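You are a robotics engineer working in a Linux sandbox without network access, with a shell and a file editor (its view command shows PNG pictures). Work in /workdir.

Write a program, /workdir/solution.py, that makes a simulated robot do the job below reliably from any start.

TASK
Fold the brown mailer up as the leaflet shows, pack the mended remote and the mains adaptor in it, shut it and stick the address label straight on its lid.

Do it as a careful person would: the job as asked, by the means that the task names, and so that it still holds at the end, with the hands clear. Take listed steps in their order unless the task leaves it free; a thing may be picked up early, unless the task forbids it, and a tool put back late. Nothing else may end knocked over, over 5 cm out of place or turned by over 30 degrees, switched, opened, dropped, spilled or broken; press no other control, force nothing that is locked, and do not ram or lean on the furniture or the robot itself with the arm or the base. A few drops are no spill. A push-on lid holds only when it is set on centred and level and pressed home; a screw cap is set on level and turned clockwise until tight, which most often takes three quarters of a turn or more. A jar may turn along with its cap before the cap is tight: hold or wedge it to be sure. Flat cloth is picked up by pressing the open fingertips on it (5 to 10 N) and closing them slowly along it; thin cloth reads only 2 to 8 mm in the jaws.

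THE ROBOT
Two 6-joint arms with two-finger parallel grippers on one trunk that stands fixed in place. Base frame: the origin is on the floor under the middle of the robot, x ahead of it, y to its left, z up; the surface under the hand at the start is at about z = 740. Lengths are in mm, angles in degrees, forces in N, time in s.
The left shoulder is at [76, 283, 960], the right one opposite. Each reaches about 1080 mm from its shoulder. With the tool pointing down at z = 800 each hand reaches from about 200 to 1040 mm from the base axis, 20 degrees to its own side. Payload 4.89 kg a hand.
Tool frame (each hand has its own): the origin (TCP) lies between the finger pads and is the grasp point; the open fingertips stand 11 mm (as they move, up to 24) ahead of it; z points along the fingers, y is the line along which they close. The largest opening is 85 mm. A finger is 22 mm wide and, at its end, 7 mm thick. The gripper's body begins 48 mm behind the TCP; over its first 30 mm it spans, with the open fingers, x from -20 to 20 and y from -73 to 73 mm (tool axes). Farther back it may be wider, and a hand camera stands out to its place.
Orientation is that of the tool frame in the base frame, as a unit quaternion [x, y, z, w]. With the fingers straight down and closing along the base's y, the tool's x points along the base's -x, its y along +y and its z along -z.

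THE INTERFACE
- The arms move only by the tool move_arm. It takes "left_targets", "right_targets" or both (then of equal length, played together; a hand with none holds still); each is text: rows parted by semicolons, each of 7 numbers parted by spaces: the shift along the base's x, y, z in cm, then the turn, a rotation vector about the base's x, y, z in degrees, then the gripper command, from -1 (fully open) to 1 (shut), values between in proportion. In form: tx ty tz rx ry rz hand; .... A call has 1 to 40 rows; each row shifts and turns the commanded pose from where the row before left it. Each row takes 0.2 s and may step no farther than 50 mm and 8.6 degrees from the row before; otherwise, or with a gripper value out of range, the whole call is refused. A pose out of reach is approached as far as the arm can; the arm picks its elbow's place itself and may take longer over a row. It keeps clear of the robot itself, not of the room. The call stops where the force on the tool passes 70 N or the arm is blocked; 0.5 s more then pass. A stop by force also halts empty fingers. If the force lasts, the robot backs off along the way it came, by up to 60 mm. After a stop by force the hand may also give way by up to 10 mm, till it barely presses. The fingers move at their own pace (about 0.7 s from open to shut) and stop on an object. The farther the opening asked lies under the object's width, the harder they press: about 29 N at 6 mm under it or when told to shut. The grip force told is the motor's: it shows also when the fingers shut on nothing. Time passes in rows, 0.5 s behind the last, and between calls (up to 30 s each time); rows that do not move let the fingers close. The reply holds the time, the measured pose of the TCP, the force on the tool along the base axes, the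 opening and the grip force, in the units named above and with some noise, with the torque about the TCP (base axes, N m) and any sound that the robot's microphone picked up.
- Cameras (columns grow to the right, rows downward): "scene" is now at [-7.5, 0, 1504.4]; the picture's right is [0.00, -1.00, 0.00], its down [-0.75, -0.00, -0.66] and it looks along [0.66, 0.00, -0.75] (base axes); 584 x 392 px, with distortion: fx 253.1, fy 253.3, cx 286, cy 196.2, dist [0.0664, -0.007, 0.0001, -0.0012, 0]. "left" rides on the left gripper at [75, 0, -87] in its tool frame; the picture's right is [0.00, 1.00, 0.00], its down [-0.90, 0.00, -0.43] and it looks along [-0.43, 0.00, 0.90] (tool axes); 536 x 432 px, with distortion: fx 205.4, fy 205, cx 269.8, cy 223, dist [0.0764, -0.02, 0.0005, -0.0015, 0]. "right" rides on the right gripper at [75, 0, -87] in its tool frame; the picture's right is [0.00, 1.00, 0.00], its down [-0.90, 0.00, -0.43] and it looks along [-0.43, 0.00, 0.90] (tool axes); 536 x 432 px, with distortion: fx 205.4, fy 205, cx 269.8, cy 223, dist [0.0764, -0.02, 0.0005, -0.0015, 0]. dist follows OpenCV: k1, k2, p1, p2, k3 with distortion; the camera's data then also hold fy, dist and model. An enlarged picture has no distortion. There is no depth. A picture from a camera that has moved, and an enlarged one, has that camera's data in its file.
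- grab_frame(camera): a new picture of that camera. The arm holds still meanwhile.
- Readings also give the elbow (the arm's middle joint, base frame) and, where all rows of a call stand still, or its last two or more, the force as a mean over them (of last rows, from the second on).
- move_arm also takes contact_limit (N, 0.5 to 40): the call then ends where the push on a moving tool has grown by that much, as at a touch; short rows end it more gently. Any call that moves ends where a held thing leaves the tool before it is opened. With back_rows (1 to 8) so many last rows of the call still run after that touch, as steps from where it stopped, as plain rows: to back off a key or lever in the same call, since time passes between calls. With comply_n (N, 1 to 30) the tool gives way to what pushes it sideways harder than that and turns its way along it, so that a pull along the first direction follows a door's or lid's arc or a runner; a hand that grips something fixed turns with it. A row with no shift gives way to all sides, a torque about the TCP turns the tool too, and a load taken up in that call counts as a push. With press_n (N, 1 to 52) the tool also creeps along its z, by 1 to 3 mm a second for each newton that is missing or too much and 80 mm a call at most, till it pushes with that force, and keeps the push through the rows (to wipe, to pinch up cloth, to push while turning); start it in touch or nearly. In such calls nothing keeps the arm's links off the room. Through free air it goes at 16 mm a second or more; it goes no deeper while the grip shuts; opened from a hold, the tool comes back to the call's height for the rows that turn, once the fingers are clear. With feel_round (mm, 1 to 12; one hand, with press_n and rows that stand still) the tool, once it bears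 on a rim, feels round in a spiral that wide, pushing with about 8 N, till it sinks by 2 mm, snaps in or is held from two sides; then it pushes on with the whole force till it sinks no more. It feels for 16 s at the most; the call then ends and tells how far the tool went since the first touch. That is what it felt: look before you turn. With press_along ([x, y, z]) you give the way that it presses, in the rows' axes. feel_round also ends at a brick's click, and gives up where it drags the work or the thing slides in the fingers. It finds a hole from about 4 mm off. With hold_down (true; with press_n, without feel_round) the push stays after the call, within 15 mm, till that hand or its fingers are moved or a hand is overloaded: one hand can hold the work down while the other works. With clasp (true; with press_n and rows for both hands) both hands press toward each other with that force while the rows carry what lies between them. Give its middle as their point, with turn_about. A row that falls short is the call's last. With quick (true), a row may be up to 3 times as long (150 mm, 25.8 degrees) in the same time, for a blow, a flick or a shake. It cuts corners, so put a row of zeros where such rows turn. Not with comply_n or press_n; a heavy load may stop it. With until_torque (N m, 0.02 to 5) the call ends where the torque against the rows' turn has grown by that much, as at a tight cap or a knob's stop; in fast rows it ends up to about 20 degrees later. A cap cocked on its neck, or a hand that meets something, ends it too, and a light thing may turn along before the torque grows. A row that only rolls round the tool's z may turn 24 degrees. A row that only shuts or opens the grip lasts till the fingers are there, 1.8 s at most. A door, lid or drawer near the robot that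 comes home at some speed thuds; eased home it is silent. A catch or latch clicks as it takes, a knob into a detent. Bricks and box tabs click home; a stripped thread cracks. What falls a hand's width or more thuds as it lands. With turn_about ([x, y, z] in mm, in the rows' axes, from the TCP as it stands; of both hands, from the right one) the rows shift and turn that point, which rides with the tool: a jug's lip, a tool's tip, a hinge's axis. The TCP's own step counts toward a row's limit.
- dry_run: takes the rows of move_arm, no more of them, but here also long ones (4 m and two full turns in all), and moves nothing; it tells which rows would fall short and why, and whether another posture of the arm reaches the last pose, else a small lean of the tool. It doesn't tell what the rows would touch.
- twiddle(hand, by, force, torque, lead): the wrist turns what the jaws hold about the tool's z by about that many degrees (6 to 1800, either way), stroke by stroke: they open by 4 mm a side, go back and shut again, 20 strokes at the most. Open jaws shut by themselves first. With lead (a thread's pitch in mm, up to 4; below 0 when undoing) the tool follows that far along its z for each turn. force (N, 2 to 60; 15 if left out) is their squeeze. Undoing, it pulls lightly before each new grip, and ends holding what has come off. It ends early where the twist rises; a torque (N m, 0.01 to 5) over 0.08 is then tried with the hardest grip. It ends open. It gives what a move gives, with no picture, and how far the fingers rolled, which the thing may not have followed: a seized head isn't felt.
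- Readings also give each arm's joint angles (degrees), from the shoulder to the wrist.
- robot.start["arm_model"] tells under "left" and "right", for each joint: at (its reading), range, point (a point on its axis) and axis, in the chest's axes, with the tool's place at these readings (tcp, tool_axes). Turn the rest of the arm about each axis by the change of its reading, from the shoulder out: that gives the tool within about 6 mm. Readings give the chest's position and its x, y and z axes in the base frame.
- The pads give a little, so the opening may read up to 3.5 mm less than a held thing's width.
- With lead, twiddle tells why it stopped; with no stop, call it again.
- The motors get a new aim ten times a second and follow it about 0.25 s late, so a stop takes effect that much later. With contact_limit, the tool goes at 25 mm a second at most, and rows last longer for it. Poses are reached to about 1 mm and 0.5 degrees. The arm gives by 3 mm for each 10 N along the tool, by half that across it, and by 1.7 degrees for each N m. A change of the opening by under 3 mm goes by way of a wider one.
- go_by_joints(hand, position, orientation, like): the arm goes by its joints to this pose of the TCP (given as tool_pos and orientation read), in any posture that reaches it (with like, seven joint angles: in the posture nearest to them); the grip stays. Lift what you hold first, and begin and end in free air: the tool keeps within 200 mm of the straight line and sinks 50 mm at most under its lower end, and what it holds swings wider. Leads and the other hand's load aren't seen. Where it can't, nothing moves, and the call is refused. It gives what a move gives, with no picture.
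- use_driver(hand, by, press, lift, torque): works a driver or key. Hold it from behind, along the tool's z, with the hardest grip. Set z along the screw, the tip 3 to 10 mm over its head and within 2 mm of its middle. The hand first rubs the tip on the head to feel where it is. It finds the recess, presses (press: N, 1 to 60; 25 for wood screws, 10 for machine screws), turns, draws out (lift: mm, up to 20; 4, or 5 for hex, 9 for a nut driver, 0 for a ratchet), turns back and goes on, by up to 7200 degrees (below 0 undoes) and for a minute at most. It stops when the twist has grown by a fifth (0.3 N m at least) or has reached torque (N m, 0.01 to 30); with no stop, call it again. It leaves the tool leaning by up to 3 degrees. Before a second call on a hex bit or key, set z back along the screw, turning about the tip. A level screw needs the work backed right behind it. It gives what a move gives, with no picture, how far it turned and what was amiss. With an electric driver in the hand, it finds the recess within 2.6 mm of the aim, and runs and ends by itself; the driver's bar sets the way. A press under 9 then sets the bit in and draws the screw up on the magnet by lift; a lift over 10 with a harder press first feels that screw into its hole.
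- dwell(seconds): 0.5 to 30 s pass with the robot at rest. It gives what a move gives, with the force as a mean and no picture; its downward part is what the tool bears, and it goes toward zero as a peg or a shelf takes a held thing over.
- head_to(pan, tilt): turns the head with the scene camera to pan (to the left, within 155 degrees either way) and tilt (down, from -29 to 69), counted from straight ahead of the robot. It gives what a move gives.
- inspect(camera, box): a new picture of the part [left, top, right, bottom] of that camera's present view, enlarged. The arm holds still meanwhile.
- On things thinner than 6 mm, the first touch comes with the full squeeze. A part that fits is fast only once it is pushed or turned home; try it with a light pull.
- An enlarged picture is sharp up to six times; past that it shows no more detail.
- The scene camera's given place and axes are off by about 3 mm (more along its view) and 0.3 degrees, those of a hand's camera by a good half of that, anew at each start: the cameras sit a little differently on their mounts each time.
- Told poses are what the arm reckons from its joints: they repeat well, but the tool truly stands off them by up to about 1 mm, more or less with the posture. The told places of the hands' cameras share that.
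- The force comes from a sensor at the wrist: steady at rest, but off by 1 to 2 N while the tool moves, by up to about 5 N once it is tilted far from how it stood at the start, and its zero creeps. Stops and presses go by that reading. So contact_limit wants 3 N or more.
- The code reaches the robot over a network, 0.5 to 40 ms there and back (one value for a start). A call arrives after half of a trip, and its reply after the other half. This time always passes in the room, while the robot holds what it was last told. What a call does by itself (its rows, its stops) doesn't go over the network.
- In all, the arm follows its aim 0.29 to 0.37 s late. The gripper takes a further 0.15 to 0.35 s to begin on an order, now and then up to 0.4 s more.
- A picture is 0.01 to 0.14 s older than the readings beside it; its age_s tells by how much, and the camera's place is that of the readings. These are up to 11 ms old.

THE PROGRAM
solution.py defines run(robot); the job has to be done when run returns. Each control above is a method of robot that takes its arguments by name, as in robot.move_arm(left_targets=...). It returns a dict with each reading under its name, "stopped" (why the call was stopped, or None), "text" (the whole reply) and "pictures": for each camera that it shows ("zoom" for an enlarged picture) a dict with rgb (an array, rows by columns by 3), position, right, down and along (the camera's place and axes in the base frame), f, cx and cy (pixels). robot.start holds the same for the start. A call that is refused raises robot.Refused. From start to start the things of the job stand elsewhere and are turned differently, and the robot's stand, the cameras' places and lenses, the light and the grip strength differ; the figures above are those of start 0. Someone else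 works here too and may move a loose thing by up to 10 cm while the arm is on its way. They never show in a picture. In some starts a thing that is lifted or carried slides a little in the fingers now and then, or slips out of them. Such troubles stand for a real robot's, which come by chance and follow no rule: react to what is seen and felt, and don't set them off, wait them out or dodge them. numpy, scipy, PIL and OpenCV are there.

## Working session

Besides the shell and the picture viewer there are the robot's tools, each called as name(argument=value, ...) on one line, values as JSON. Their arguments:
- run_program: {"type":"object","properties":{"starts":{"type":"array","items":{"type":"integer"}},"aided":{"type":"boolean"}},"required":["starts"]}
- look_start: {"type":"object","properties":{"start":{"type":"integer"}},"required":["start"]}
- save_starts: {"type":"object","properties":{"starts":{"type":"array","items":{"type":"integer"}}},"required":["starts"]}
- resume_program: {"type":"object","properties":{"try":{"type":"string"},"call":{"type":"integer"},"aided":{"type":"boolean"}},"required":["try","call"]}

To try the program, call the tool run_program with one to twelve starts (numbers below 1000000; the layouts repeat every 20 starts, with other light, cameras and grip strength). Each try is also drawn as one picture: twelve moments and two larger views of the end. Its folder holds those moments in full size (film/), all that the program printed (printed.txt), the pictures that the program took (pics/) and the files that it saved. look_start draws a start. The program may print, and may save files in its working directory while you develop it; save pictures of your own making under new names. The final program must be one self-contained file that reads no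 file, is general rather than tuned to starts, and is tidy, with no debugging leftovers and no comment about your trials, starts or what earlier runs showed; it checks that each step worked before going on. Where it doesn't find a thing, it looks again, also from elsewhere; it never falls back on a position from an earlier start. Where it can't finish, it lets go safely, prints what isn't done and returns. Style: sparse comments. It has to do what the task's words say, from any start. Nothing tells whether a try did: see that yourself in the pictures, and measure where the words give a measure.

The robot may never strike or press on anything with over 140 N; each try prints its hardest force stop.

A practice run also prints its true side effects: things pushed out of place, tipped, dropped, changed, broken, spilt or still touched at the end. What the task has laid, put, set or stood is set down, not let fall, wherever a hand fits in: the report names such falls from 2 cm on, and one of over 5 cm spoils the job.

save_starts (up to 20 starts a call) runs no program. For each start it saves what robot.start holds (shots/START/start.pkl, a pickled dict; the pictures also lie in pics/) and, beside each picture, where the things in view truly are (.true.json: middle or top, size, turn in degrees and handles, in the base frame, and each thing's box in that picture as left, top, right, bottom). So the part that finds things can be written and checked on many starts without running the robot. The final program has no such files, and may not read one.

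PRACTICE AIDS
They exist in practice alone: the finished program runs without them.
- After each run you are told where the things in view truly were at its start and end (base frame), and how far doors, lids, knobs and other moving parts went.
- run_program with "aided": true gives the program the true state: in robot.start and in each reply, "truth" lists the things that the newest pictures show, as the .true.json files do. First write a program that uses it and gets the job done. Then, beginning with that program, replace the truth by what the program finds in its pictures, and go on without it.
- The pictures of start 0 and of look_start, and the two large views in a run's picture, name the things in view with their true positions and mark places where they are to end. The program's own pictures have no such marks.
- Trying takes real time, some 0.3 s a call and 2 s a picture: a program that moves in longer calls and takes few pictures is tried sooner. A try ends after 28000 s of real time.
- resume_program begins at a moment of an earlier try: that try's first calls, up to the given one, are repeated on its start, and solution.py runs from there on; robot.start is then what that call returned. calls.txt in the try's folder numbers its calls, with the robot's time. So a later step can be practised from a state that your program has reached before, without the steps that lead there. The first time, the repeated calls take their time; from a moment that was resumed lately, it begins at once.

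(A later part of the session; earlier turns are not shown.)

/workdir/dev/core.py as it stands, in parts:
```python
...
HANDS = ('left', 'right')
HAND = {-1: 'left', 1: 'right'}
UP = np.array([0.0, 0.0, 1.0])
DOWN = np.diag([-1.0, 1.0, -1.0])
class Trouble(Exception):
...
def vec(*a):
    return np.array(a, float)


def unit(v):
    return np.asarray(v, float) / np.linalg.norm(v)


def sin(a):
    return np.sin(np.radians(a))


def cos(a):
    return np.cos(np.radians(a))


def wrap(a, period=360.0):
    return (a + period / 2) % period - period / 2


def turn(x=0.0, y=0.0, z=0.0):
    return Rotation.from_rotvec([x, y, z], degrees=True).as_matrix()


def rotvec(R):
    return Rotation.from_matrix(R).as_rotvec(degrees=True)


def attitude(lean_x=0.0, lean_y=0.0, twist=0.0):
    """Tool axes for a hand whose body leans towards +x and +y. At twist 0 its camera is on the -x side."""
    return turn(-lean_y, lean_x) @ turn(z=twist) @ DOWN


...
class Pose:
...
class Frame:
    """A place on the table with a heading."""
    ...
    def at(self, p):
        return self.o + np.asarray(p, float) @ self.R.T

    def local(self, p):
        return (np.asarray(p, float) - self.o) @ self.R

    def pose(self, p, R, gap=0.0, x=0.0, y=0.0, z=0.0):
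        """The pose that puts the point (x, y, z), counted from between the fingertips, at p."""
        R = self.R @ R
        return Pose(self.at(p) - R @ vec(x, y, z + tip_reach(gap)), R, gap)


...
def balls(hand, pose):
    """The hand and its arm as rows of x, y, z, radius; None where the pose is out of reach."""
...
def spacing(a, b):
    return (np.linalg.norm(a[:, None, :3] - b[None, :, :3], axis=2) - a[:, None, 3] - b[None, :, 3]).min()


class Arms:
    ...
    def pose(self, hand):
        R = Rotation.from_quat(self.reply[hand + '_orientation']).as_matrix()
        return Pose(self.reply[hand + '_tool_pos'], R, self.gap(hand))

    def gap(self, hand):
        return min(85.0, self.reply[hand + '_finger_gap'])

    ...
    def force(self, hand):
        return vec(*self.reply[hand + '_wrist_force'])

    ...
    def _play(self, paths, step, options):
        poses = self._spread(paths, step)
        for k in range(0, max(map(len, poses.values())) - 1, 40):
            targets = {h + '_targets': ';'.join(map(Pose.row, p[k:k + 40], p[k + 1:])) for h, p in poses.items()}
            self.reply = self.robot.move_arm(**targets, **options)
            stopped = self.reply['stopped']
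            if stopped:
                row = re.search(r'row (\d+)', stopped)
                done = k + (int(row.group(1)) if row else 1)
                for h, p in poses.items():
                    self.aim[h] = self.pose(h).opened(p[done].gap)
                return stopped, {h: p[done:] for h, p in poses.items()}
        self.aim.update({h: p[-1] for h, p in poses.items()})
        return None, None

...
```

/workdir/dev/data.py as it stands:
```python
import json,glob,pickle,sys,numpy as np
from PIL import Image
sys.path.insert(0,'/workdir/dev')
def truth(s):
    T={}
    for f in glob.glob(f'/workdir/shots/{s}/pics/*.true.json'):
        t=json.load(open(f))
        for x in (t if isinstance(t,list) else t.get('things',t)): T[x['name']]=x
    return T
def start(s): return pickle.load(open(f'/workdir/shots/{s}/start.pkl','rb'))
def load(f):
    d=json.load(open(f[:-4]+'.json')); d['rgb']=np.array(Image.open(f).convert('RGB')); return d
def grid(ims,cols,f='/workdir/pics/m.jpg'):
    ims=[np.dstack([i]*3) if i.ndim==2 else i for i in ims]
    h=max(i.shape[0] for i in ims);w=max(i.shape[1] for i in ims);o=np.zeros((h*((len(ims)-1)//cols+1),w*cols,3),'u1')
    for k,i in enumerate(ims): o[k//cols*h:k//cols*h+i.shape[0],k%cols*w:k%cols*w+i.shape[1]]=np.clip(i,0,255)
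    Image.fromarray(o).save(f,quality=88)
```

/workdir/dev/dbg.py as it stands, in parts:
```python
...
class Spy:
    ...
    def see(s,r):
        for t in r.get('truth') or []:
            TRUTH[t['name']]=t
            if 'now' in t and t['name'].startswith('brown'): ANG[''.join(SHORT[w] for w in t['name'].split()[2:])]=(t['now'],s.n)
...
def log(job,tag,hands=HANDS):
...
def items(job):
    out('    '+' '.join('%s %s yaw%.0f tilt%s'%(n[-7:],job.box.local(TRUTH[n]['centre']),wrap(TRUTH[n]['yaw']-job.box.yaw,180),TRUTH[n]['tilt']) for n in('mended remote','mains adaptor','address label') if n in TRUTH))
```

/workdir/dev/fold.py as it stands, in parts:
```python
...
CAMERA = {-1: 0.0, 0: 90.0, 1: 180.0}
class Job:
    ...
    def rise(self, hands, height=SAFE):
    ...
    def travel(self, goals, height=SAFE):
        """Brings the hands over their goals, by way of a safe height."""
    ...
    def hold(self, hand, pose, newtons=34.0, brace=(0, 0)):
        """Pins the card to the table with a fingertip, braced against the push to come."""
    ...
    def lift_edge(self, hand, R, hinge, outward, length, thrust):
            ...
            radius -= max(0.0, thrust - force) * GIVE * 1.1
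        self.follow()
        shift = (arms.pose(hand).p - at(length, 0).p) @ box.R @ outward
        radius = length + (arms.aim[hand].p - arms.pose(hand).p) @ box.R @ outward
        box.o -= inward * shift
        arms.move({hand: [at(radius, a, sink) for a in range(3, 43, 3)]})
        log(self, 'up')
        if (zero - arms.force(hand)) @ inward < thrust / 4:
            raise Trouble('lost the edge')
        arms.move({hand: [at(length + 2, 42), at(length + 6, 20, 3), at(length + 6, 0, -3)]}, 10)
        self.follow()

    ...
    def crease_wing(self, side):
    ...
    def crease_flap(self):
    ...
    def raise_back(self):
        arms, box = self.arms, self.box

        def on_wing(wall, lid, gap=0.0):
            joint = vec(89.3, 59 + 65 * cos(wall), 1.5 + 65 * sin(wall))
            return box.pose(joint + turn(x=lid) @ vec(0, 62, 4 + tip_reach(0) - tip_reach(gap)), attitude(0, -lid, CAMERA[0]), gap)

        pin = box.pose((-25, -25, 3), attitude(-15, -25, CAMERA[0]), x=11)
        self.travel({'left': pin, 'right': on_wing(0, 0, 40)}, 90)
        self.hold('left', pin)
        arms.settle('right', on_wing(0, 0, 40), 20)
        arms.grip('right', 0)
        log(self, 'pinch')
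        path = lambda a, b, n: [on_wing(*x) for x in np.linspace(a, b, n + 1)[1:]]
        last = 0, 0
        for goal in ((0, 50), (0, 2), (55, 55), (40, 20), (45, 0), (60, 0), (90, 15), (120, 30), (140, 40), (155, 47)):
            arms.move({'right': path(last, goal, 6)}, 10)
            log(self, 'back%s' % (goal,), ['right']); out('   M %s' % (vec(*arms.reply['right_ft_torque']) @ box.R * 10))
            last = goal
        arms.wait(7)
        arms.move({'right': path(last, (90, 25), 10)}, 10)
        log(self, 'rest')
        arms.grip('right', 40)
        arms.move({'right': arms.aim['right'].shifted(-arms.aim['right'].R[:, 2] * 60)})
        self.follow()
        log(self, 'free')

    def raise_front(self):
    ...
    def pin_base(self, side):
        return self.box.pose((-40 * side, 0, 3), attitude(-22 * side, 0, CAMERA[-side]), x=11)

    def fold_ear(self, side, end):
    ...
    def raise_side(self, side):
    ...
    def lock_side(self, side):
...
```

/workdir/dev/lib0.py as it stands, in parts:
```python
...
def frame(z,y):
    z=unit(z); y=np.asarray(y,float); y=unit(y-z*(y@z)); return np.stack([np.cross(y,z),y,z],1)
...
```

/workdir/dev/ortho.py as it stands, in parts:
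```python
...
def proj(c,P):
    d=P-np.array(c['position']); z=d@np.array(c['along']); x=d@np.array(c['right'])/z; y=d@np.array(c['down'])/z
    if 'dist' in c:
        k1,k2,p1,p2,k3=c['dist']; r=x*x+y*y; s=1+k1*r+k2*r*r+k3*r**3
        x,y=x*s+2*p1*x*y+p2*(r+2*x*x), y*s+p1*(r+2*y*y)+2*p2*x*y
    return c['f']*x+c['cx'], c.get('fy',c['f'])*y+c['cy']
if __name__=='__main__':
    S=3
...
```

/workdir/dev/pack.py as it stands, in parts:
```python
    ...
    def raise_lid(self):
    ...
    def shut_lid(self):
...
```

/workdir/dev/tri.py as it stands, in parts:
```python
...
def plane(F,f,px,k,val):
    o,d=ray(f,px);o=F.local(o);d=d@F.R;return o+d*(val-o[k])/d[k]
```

```bash
cd /workdir; cat > dev/fake.py <<'E'
import sys,pickle;sys.path.insert(0,'/workdir/dev')
src=''.join(open('/workdir/dev/%s.py'%n).read() for n in('core','fold','pack')).replace("raise Trouble('lost the edge')","pass")
G={};exec(src,G);globals().update(G)
for k in('log','out','tab','snd'): G[k]=lambda *a,**k:None
class Fake:
    def __init__(s):
        s.P={'left':Pose([500,330,1000],DOWN,0),'right':Pose([500,-300,1000],DOWN,0)};s.rec=[];s.stage='';s.start=s.rep()
    def rep(s):
        r={'stopped':None,'text':''}
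        for h,p in s.P.items():
            r.update({h+'_tool_pos':p.p.copy(),h+'_orientation':Rotation.from_matrix(p.R).as_quat(),h+'_finger_gap':p.gap,h+'_wrist_force':[0,0,0],h+'_ft_torque':[0,0,0]})
        return r
    def move_arm(s,**k):
        rows={h:[list(map(float,r.split())) for r in k[h+'_targets'].split(';')] for h in HANDS if h+'_targets' in k}
        for i in range(len(next(iter(rows.values())))):
            for h in rows:
                r=rows[h][i];p=s.P[h];s.P[h]=Pose(p.p+np.array(r[:3])*10,turn(*r[3:6])@p.R,(1-r[6])*42.5)
            s.rec.append((s.stage,dict(s.P)))
        return s.rep()
    def dwell(s,seconds): return s.rep()
def record():
    f=Fake();job=Job(f);job.box=b=Frame(584,42,740,-90);Job.bear=lambda *a,**k:None
    def st(n): f.stage=n;job.box.o[:2]=584,42
    st('wing');job.crease_wing(1);job.crease_wing(-1);st('flap');job.crease_flap();st('back');job.raise_back();st('front');job.raise_front()
    for side in(1,-1):
        st('ear%d'%side);job.rise(HANDS);pin=job.pin_base(side);job.travel({HAND[-side]:pin,HAND[side]:job.box.pose((170*side,-60,100),attitude(0,0,CAMERA[side]))});job.hold(HAND[-side],pin,26)
        job.fold_ear(side,-1);job.fold_ear(side,1);st('side%d'%side);job.raise_side(side);st('lock%d'%side);job.lock_side(side)
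    st('lid');job.rise(HANDS);job.raise_lid();job.shut_lid()
    b=Frame(584,42,740,-90)
    return [(n,{h:(b.local(p.p),b.R.T@p.R,p.gap) for h,p in P.items()}) for n,P in f.rec]
if __name__=='__main__':
    R=record();pickle.dump(R,open('/workdir/dev/rec.pkl','wb'));print(len(R))
E
python3 dev/fake.py && cat > dev/feas.py <<'E'
import sys,pickle;sys.path.insert(0,'/workdir/dev')
from core import *
R=pickle.load(open('/workdir/dev/rec.pkl','rb'))
keep=[];last=None
for n,P in R:
    if min(P[h][0][2] for h in HANDS)>150 : continue
    if last is None or n!=last[0] or max(np.linalg.norm(P[h][0]-last[1][h][0])+4*np.linalg.norm(rotvec(P[h][1]@last[1][h][1].T)) for h in HANDS)>70: keep.append((n,P));last=(n,P)
def ev(x,y,yaw):
    F=Frame(x,y,740,yaw);w={}
    for n,P in keep:
        B=[balls(h,Pose(F.at(P[h][0]),F.R@P[h][1],P[h][2])) for h in HANDS]
        s=-99 if B[0] is None or B[1] is None else spacing(*B)
        w[n]=min(w.get(n,999),s)
    return w
if __name__=='__main__':
    print(len(keep))
    print({k:round(v) for k,v in ev(584,42,-101).items()})
    for x,y in((584,42),(520,100),(480,0),(620,150),(650,0),(560,-100),(420,-150),(400,-250),(350,-200),(450,-250)):
        print(x,y,end=': ')
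        for yaw in(-135,-120,-105,-90,-75,-60,-45):
            w=ev(x,y,yaw);k=min(w,key=w.get);print('%d %s %.0f |'%(yaw,k,w[k]),end=' ')
        print()
E
python3 dev/feas.py
```

```text
1555
239
{'wing': 31, 'flap': 21, 'back': 6, 'front': 42, 'ear1': -5, 'side1': 72, 'lock1': 41, 'ear-1': -5, 'side-1': 72, 'lock-1': 41, 'lid': 51}
584 42: -135 flap -99 | -120 flap -99 | -105 flap -99 | -90 ear-1 -5 | -75 ear-1 -5 | -60 lid -99 | -45 wing -99 | 
520 100: -135 ear1 -99 | -120 ear1 -99 | -105 ear-1 -5 | -90 ear-1 -5 | -75 ear-1 -5 | -60 lock-1 -99 | -45 side-1 -99 | 
480 0: -135 ear1 -99 | -120 lock1 -99 | -105 ear-1 -5 | -90 ear-1 -5 | -75 ear-1 -5 | -60 lock-1 -99 | -45 ear-1 -99 | 
620 150: -135 flap -99 | -120 flap -99 | -105 flap -99 | -90 lid -99 | -75 wing -99 | -60 wing -99 | -45 wing -99 | 
650 0: -135 wing -99 | -120 wing -99 | -105 flap -99 | -90 flap -99 | -75 lid -99 | -60 wing -99 | -45 wing -99 | 
560 -100: -135 wing -99 | -120 flap -99 | -105 flap -99 | -90 ear-1 -5 | -75 ear-1 -5 | -60 ear-1 -5 | -45 ear-1 -99 | 
420 -150: -135 flap -99 | -120 flap -99 | -105 ear-1 -5 | -90 lock1 -99 | -75 lid -99 | -60 ear-1 -99 | -45 ear-1 -99 | 
400 -250: -135 wing -99 | -120 flap -99 | -105 flap -99 | -90 back -99 | -75 back -99 | -60 lock1 -99 | -45 lock1 -99 | 
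350 -200: -135 flap -99 | -120 flap -99 | -105 back -99 | -90 back -99 | -75 back -99 | -60 back -99 | -45 back -99 | 
450 -250: -135 wing -99 | -120 flap -99 | -105 flap -99 | -90 lock1 -99 | -75 lock1 -99 | -60 ear-1 -99 | -45 ear-1 -99 | 
```

```bash
cd /workdir; cat >> dev/feas.py <<'E'
def joints(hand,pose):
    side = 1 if hand == 'right' else -1
    base = vec(60, -420 * side, 960)
    wrist = pose.p - 242 * pose.R[:, 2]
    span = max(np.linalg.norm((wrist - base)[:2]),135)
    heading = math.atan2(*(wrist - base)[1::-1]) - side * math.asin(134 / span)
    ahead = vec(math.cos(heading), math.sin(heading), 0)
    across = side * np.cross(UP, ahead)
    link = side * unit(np.cross(pose.R[:, 2], across))
    knuckle = wrist - 100 * link
    x, z = (knuckle - base) @ ahead, (knuckle - base)[2]
    reach = math.hypot(x, z)
    if reach>816: return dict(reach=reach)
    rise = math.atan2(z, x) + math.acos((425 ** 2 + reach ** 2 - 392 ** 2) / (850 * reach))
    el=math.degrees(math.acos((reach**2-425**2-392**2)/(2*425*392)))
    lift=90-math.degrees(rise)
    w1=lift+el+math.degrees(math.atan2(link[2],link@ahead))
    w3=math.degrees(math.acos(np.clip(-pose.R[:,0]@link,-1,1)))
    return dict(reach=reach,pan=math.degrees(heading),lift=lift,el=el,w1=w1,w3=w3,wx=wrist[0],kx=knuckle[0],kz=knuckle[2])
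def why(x,y,yaw):
    F=Frame(x,y,740,yaw);w={}
    for n,P in keep:
        for h in HANDS:
            j=joints(h,Pose(F.at(P[h][0]),F.R@P[h][1],P[h][2]))
            for k,lim in(('reach',805),('w3',168),('w1',268),('el',158)):
                if j.get(k,0)>lim: w[n+h[0]+k]=max(w.get(n+h[0]+k,0),round(j[k]))
            if j.get('kx',999)<230: w[n+h[0]+'kx']=min(w.get(n+h[0]+'kx',999),round(j['kx']))
    return w
E
python3 - <<'E'
import sys;sys.path.insert(0,'dev')
from feas import *
for p in((584,42,-101),(584,42,-60),(520,100,-60),(560,-100,-60),(560,-50,-45),(620,0,-75),(420,-150,-90),(420,-200,-105),(400,-250,-90),(400,-250,-105),(400,-250,-120),(450,-250,-90),(450,-250,-105),(350,-200,-105)): print(p,why(*p))
E
python3 - <<'E'
import sys;sys.path.insert(0,'/workdir/dev')
from data import *
from core import *
from ortho import proj
c=start(9)['pictures']['scene']
def back(c,px,z):
    K=np.array([[c['f'],0,c['cx']],[0,c['fy'],c['cy']],[0,0,1]]);q=cv2.undistortPoints(np.array([[px]],float),K,np.array(c['dist']))[0,0]
    d=np.array(c['along'])+q[0]*np.array(c['right'])+q[1]*np.array(c['down']);o=np.array(c['position']);return (o+d*(z-o[2])/d[2]).round()
for p in((820-467,825-626),(700-467,808-626),(590-467,935-626),(730-467,935-626)): print([back(c,np.array(p)/.8,z) for z in(800,860,900)])
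E
```

```text
(584, 42, -101) {'flaplreach': 807}
(584, 42, -60) {'lidrreach': 831}
(520, 100, -60) {'lock-1lel': 159, 'lidrreach': 814}
(560, -100, -60) {}
(560, -50, -45) {'ear-1lw3': 179}
(620, 0, -75) {'lidrreach': 812}
(420, -150, -90) {'frontlkx': 214, 'ear1rkx': 229, 'lock1rkx': 192, 'ear-1rkx': 218, 'lock-1lkx': 210, 'lidrkx': 161, 'lidrel': 158}
(420, -200, -105) {'flaplreach': 807, 'backrkx': 213, 'ear1rkx': 196, 'ear1rel': 160, 'lock1rel': 160, 'lock1rkx': 170, 'ear-1rel': 158, 'ear-1rkx': 196, 'lock-1lkx': 228, 'lidrkx': 141, 'lidrel': 161}
(400, -250, -90) {'backlkx': 225, 'backrel': 163, 'backrkx': 216, 'frontlkx': 205, 'ear1lkx': 229, 'ear1rkx': 219, 'ear1rel': 160, 'lock1rel': 169, 'lock1rkx': 174, 'lock1rw1': 283, 'ear-1rel': 164, 'ear-1rkx': 200, 'lock-1lkx': 199, 'lidrel': 173, 'lidrkx': 143}
(400, -250, -105) {'flaplreach': 827, 'backrel': 163, 'backrkx': 195, 'frontlkx': 227, 'ear1rkx': 183, 'ear1rel': 165, 'lock1rel': 168, 'lock1rkx': 152, 'lock1rw1': 279, 'ear-1rel': 165, 'ear-1rkx': 177, 'lock-1lkx': 213, 'lidrel': 170, 'lidrkx': 122}
(400, -250, -120) {'flaplreach': 883, 'backlreach': 841, 'backrel': 162, 'backrkx': 179, 'ear1rkx': 153, 'ear1rel': 167, 'side1rkx': 209, 'side1rel': 168, 'lock1rel': 165, 'lock1rkx': 138, 'ear-1rel': 164, 'ear-1rkx': 162, 'side-1rel': 159, 'lock-1rel': 159, 'lidrel': 165, 'lidrkx': 112}
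(450, -250, -90) {'lock1rel': 161, 'lock1rkx': 223, 'lidrel': 164, 'lidrkx': 191}
(450, -250, -105) {'flaplreach': 863, 'backlreach': 824, 'lock1rel': 161, 'lock1rkx': 202, 'ear-1rkx': 227, 'lidrel': 162, 'lidrkx': 172}
(350, -200, -105) {'backlkx': 201, 'backrkx': 143, 'backrel': 166, 'frontlkx': 179, 'frontrkx': 212, 'frontrel': 159, 'ear1lkx': 210, 'ear1rel': 168, 'ear1rkx': 127, 'side1rkx': 210, 'side1rel': 167, 'lock1rkx': 100, 'lock1rel': 169, 'lock1rw1': 275, 'ear-1rel': 167, 'ear-1rkx': 126, 'side-1rel': 161, 'side-1rkx': 218, 'lock-1rel': 161, 'lock-1rkx': 218, 'lock-1lkx': 165, 'lidlkx': 209, 'lidrel': 169, 'lidrkx': 71}
[array([-109., -554.,  800.]), array([-102., -510.,  860.]), array([ -98., -481.,  900.])]
[array([ 213., -287.,  800.]), array([ 192., -266.,  860.]), array([ 178., -252.,  900.])]
[array([134., 174., 800.]), array([120., 155., 860.]), array([110., 142., 900.])]
[array([-112.,  -98.,  800.]), array([-106.,  -93.,  860.]), array([-101.,  -90.,  900.])]
```

```bash
cd /workdir; python3 - <<'E'
import sys;sys.path.insert(0,'dev')
from data import *
from core import *
from ortho import proj
S=.25
x,y=np.meshgrid(np.arange(1300,0,-1/S),np.arange(700,-1000,-1/S),indexing='ij');P=np.stack([x,y,0*x+741],-1)
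ims=[]
for s in (0,3,5,11,13,18):
    c=start(s)['pictures']['scene'];qx,qy=proj(c,P)
    im=cv2.remap(c['rgb'],qx.astype('f4'),qy.astype('f4'),cv2.INTER_LINEAR)
    L=cv2.GaussianBlur(np.log(im+4.),(0,0),1.0)
    ims+=[im*(90/np.median(c['rgb'])*.7),(L[...,0]-L[...,2])*200+80,(2*L[...,1]-L[...,0]-L[...,2])*700+100,(L[...,1]-4.2)*150+110]
grid(ims,4)
E
```

```text
(no output)
```

View /workdir/pics/m.jpg

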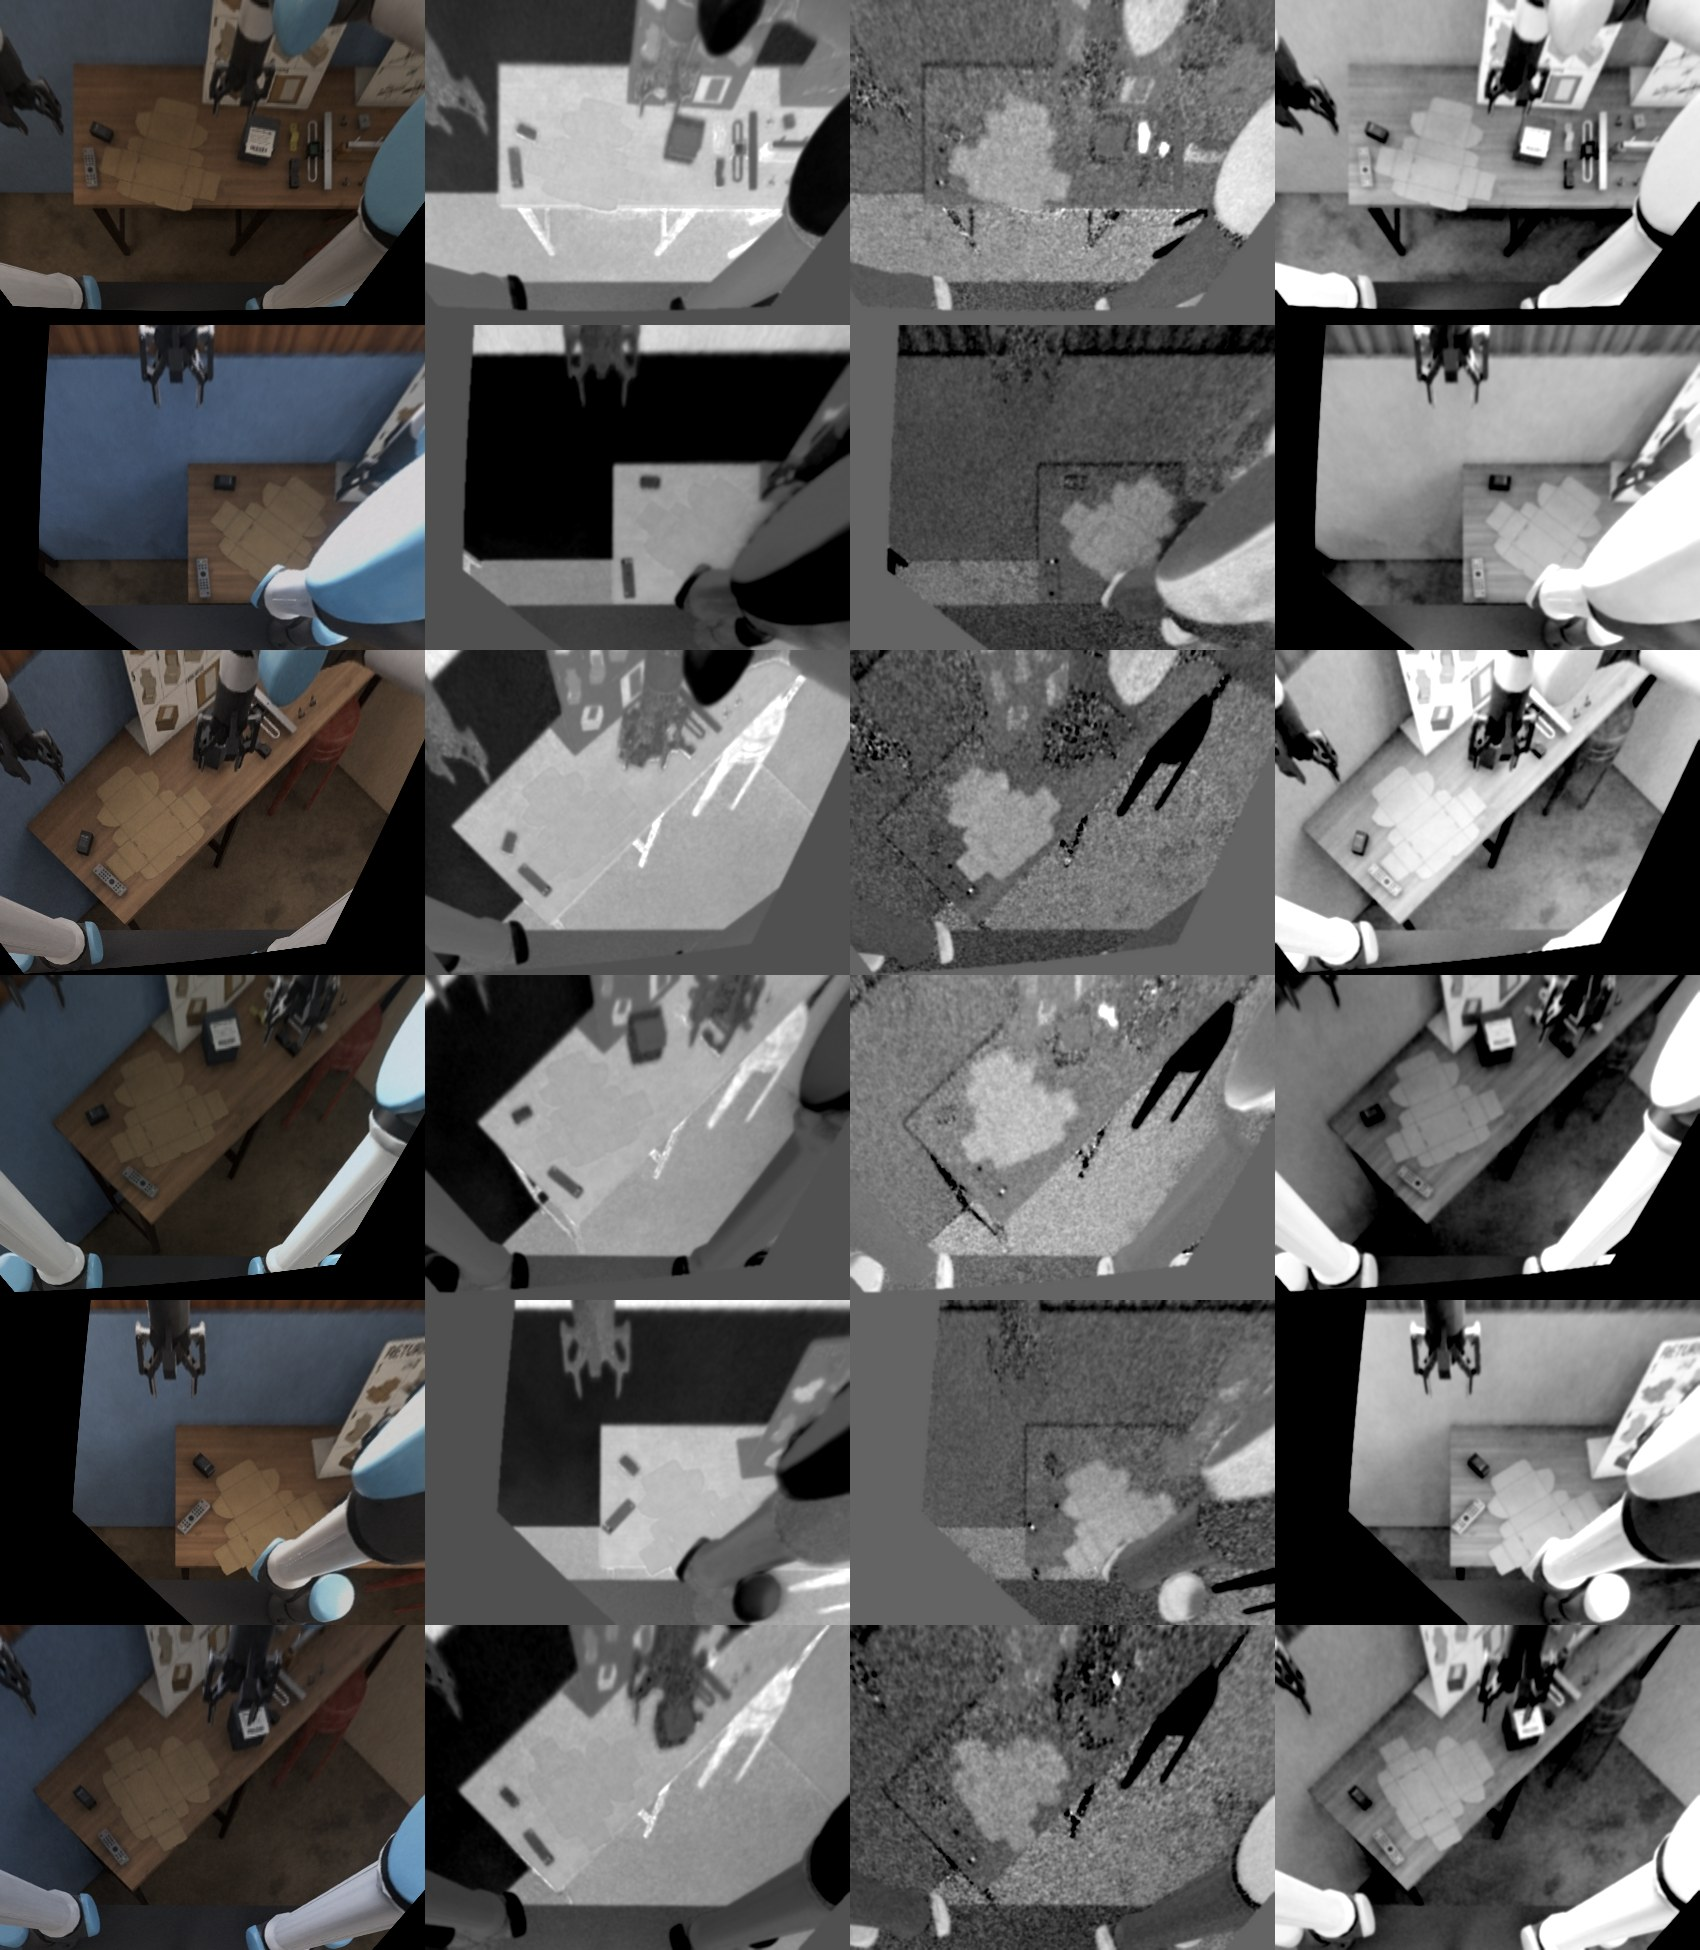

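```bash
cd /workdir; cat > dev/see.py <<'E'


TABLE_Z, TABLE_DEPTH = 740.0, 560.0
BRIGHT, WARM, YELLOW = np.eye(3)
CARD = BRIGHT + 4 * YELLOW


class View:
    """A picture as maps of brightness, warmth and yellowness, with what the arms hide in it."""

    def __init__(self, picture, arms=None):
        self.eye = vec(*picture['position'])
        self.axes = vec(picture['right'], picture['down'], picture['along'])
        self.focal = vec(picture['f'], picture.get('fy', picture['f']))
        self.middle = vec(picture['cx'], picture['cy'])
        self.lens = picture.get('dist', (0, 0, 0, 0, 0))
        r, g, b = np.log(picture['rgb'].astype(np.float32) + 4).transpose(2, 0, 1)
        self.maps = np.dstack([g, cv2.GaussianBlur(r - b, (0, 0), 0.7), cv2.GaussianBlur(2 * g - r - b, (0, 0), 0.9)])
        self.arms = np.zeros((0, 4)) if arms is None else arms[np.linalg.norm(arms[:, :3] - self.eye, axis=1) > arms[:, 3] + 12]

    def pixels(self, points):
        d = (points - self.eye) @ self.axes.T
        x, y = np.clip(np.moveaxis(d[..., :2] / np.maximum(d[..., 2:], 1.0), -1, 0), -1.9, 1.9)
        k1, k2, p1, p2, k3 = self.lens
        r = np.minimum(x * x + y * y, 3.0)
        s = 1 + r * (k1 + r * (k2 + r * k3))
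        return np.stack([x * s + 2 * p1 * x * y + p2 * (r + 2 * x * x),
                         y * s + 2 * p2 * x * y + p1 * (r + 2 * y * y)], -1) * self.focal + self.middle

    def read(self, points):
        """The maps at a 2D array of points; NaN where a point is not in sight."""
        values = cv2.remap(self.maps, self.pixels(points).astype(np.float32), None, cv2.INTER_LINEAR, borderValue=(np.nan,) * 3)
        rays = (points - self.eye).astype(np.float32)
        far = np.linalg.norm(rays, axis=-1)
        for *centre, radius in self.arms:
            off = centre - self.eye
            along = rays @ off.astype(np.float32) / far
            values[(along > 0) & (along < far) & (off @ off - along ** 2 < radius ** 2)] = np.nan
        return values

    def onto(self, points, z):
        """Where the lines of sight through the points meet a level plane."""
        rays = points - self.eye
        return self.eye + rays * ((z - self.eye[2]) / np.minimum(rays[..., 2:], -1e-3))


class Chart:
    """A grid of square cells on the table."""

    def __init__(self, frame, low, high, cell):
        self.frame, self.low, self.cell = frame, vec(*low), cell
        self.u, self.v = np.meshgrid(np.arange(low[0], high[0], cell), np.arange(low[1], high[1], cell))

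    def points(self, height=0.0):
        return self.frame.at(np.dstack([self.u, self.v, self.u * 0 + height]))

    def cells(self, points):
        return (self.frame.local(points)[..., :2] - self.low) / self.cell

    def fill(self, polygons, grow=0.0):
        mask = np.zeros(self.u.shape, np.uint8)
        for polygon in polygons:
            cv2.fillPoly(mask, [np.round(self.cells(polygon) * 16).astype(np.int32)], 1, shift=4)
        return self.distance(mask) <= grow if grow else mask > 0

    def distance(self, mask):
        return cv2.distanceTransform((mask == 0).astype(np.uint8), cv2.DIST_L2, 5) * self.cell

    def pick(self, grid, points):
        at = np.round(self.cells(points)).astype(int)
        return grid[np.clip(at[..., 1], 0, grid.shape[0] - 1), np.clip(at[..., 0], 0, grid.shape[1] - 1)]


def find_table(views):
    """The table's front left corner, from the corner that its warm wood makes with the cold wall behind it."""
    chart = Chart(Frame(550, 0, TABLE_Z, 0), (-900, -900), (900, 900), 4.0)
    warmth = [view.read(chart.points()) @ WARM for view in views]
    middle = (chart.u.shape[0] - 1) / 2

    def best(yaw):
        spin = cv2.getRotationMatrix2D((middle, middle), yaw, 1)
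        score = 0
        for w in warmth:
            w = cv2.warpAffine(w, spin, w.shape, borderValue=np.nan)
            back, end = (np.clip(np.nan_to_num(np.roll(w, k, axis) - np.roll(w, -k, axis)) - 0.5, 0, None) for k, axis in ((1, 0), (-1, 1)))
            score = score + np.sqrt(np.maximum(cv2.blur(back, (110, 1), anchor=(0, 0)) * cv2.blur(end, (1, 60), anchor=(0, 59)), 0))
        _, top, _, at = cv2.minMaxLoc(score)
        return top, yaw, (vec(*at) - middle) * chart.cell

    rough = max(map(best, np.arange(-180.0, 0.0, 2.0)), key=lambda found: found[0])[1]
    score, yaw, corner = max(map(best, rough + np.arange(-2, 2.1, 0.5)), key=lambda found: found[0])
    if score < 0.08:
        return None
    return Frame(*Frame(*chart.frame.o - (2, 2, 0), yaw).at((corner[0], corner[1] - TABLE_DEPTH, 0))[:2], TABLE_Z, yaw)
E
python3 - <<'E'
import sys,time;sys.path.insert(0,'dev')
from data import *
exec(open('dev/core.py').read()+open('dev/see.py').read())
np.set_printoptions(precision=0,suppress=True)
TB={}
for s in range(20):
    st=start(s);T=truth(s);t=time.time()
    class R: start=st
    a=Arms(R);B=np.vstack([balls(h,a.pose(h)) for h in HANDS])
    tb=find_table([View(st['pictures']['scene'],B)]);TB[s]=(*tb.o,tb.yaw)
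    print(s,tb.o[:2],tb.yaw,'%.1fs'%(time.time()-t),*['%s %s %.0f'%(n[-6:],tb.local(T[n]['centre'])[:2],wrap(T[n]['yaw']-tb.yaw)) for n in('brown mailer','mended remote','mains adaptor','address label','leaflet') if n in T])
pickle.dump(TB,open('dev/tables.pkl','wb'))
E
```

```text
Traceback (most recent call last):
  File "<stdin>", line 10, in <module>
AttributeError: 'NoneType' object has no attribute 'o'
```

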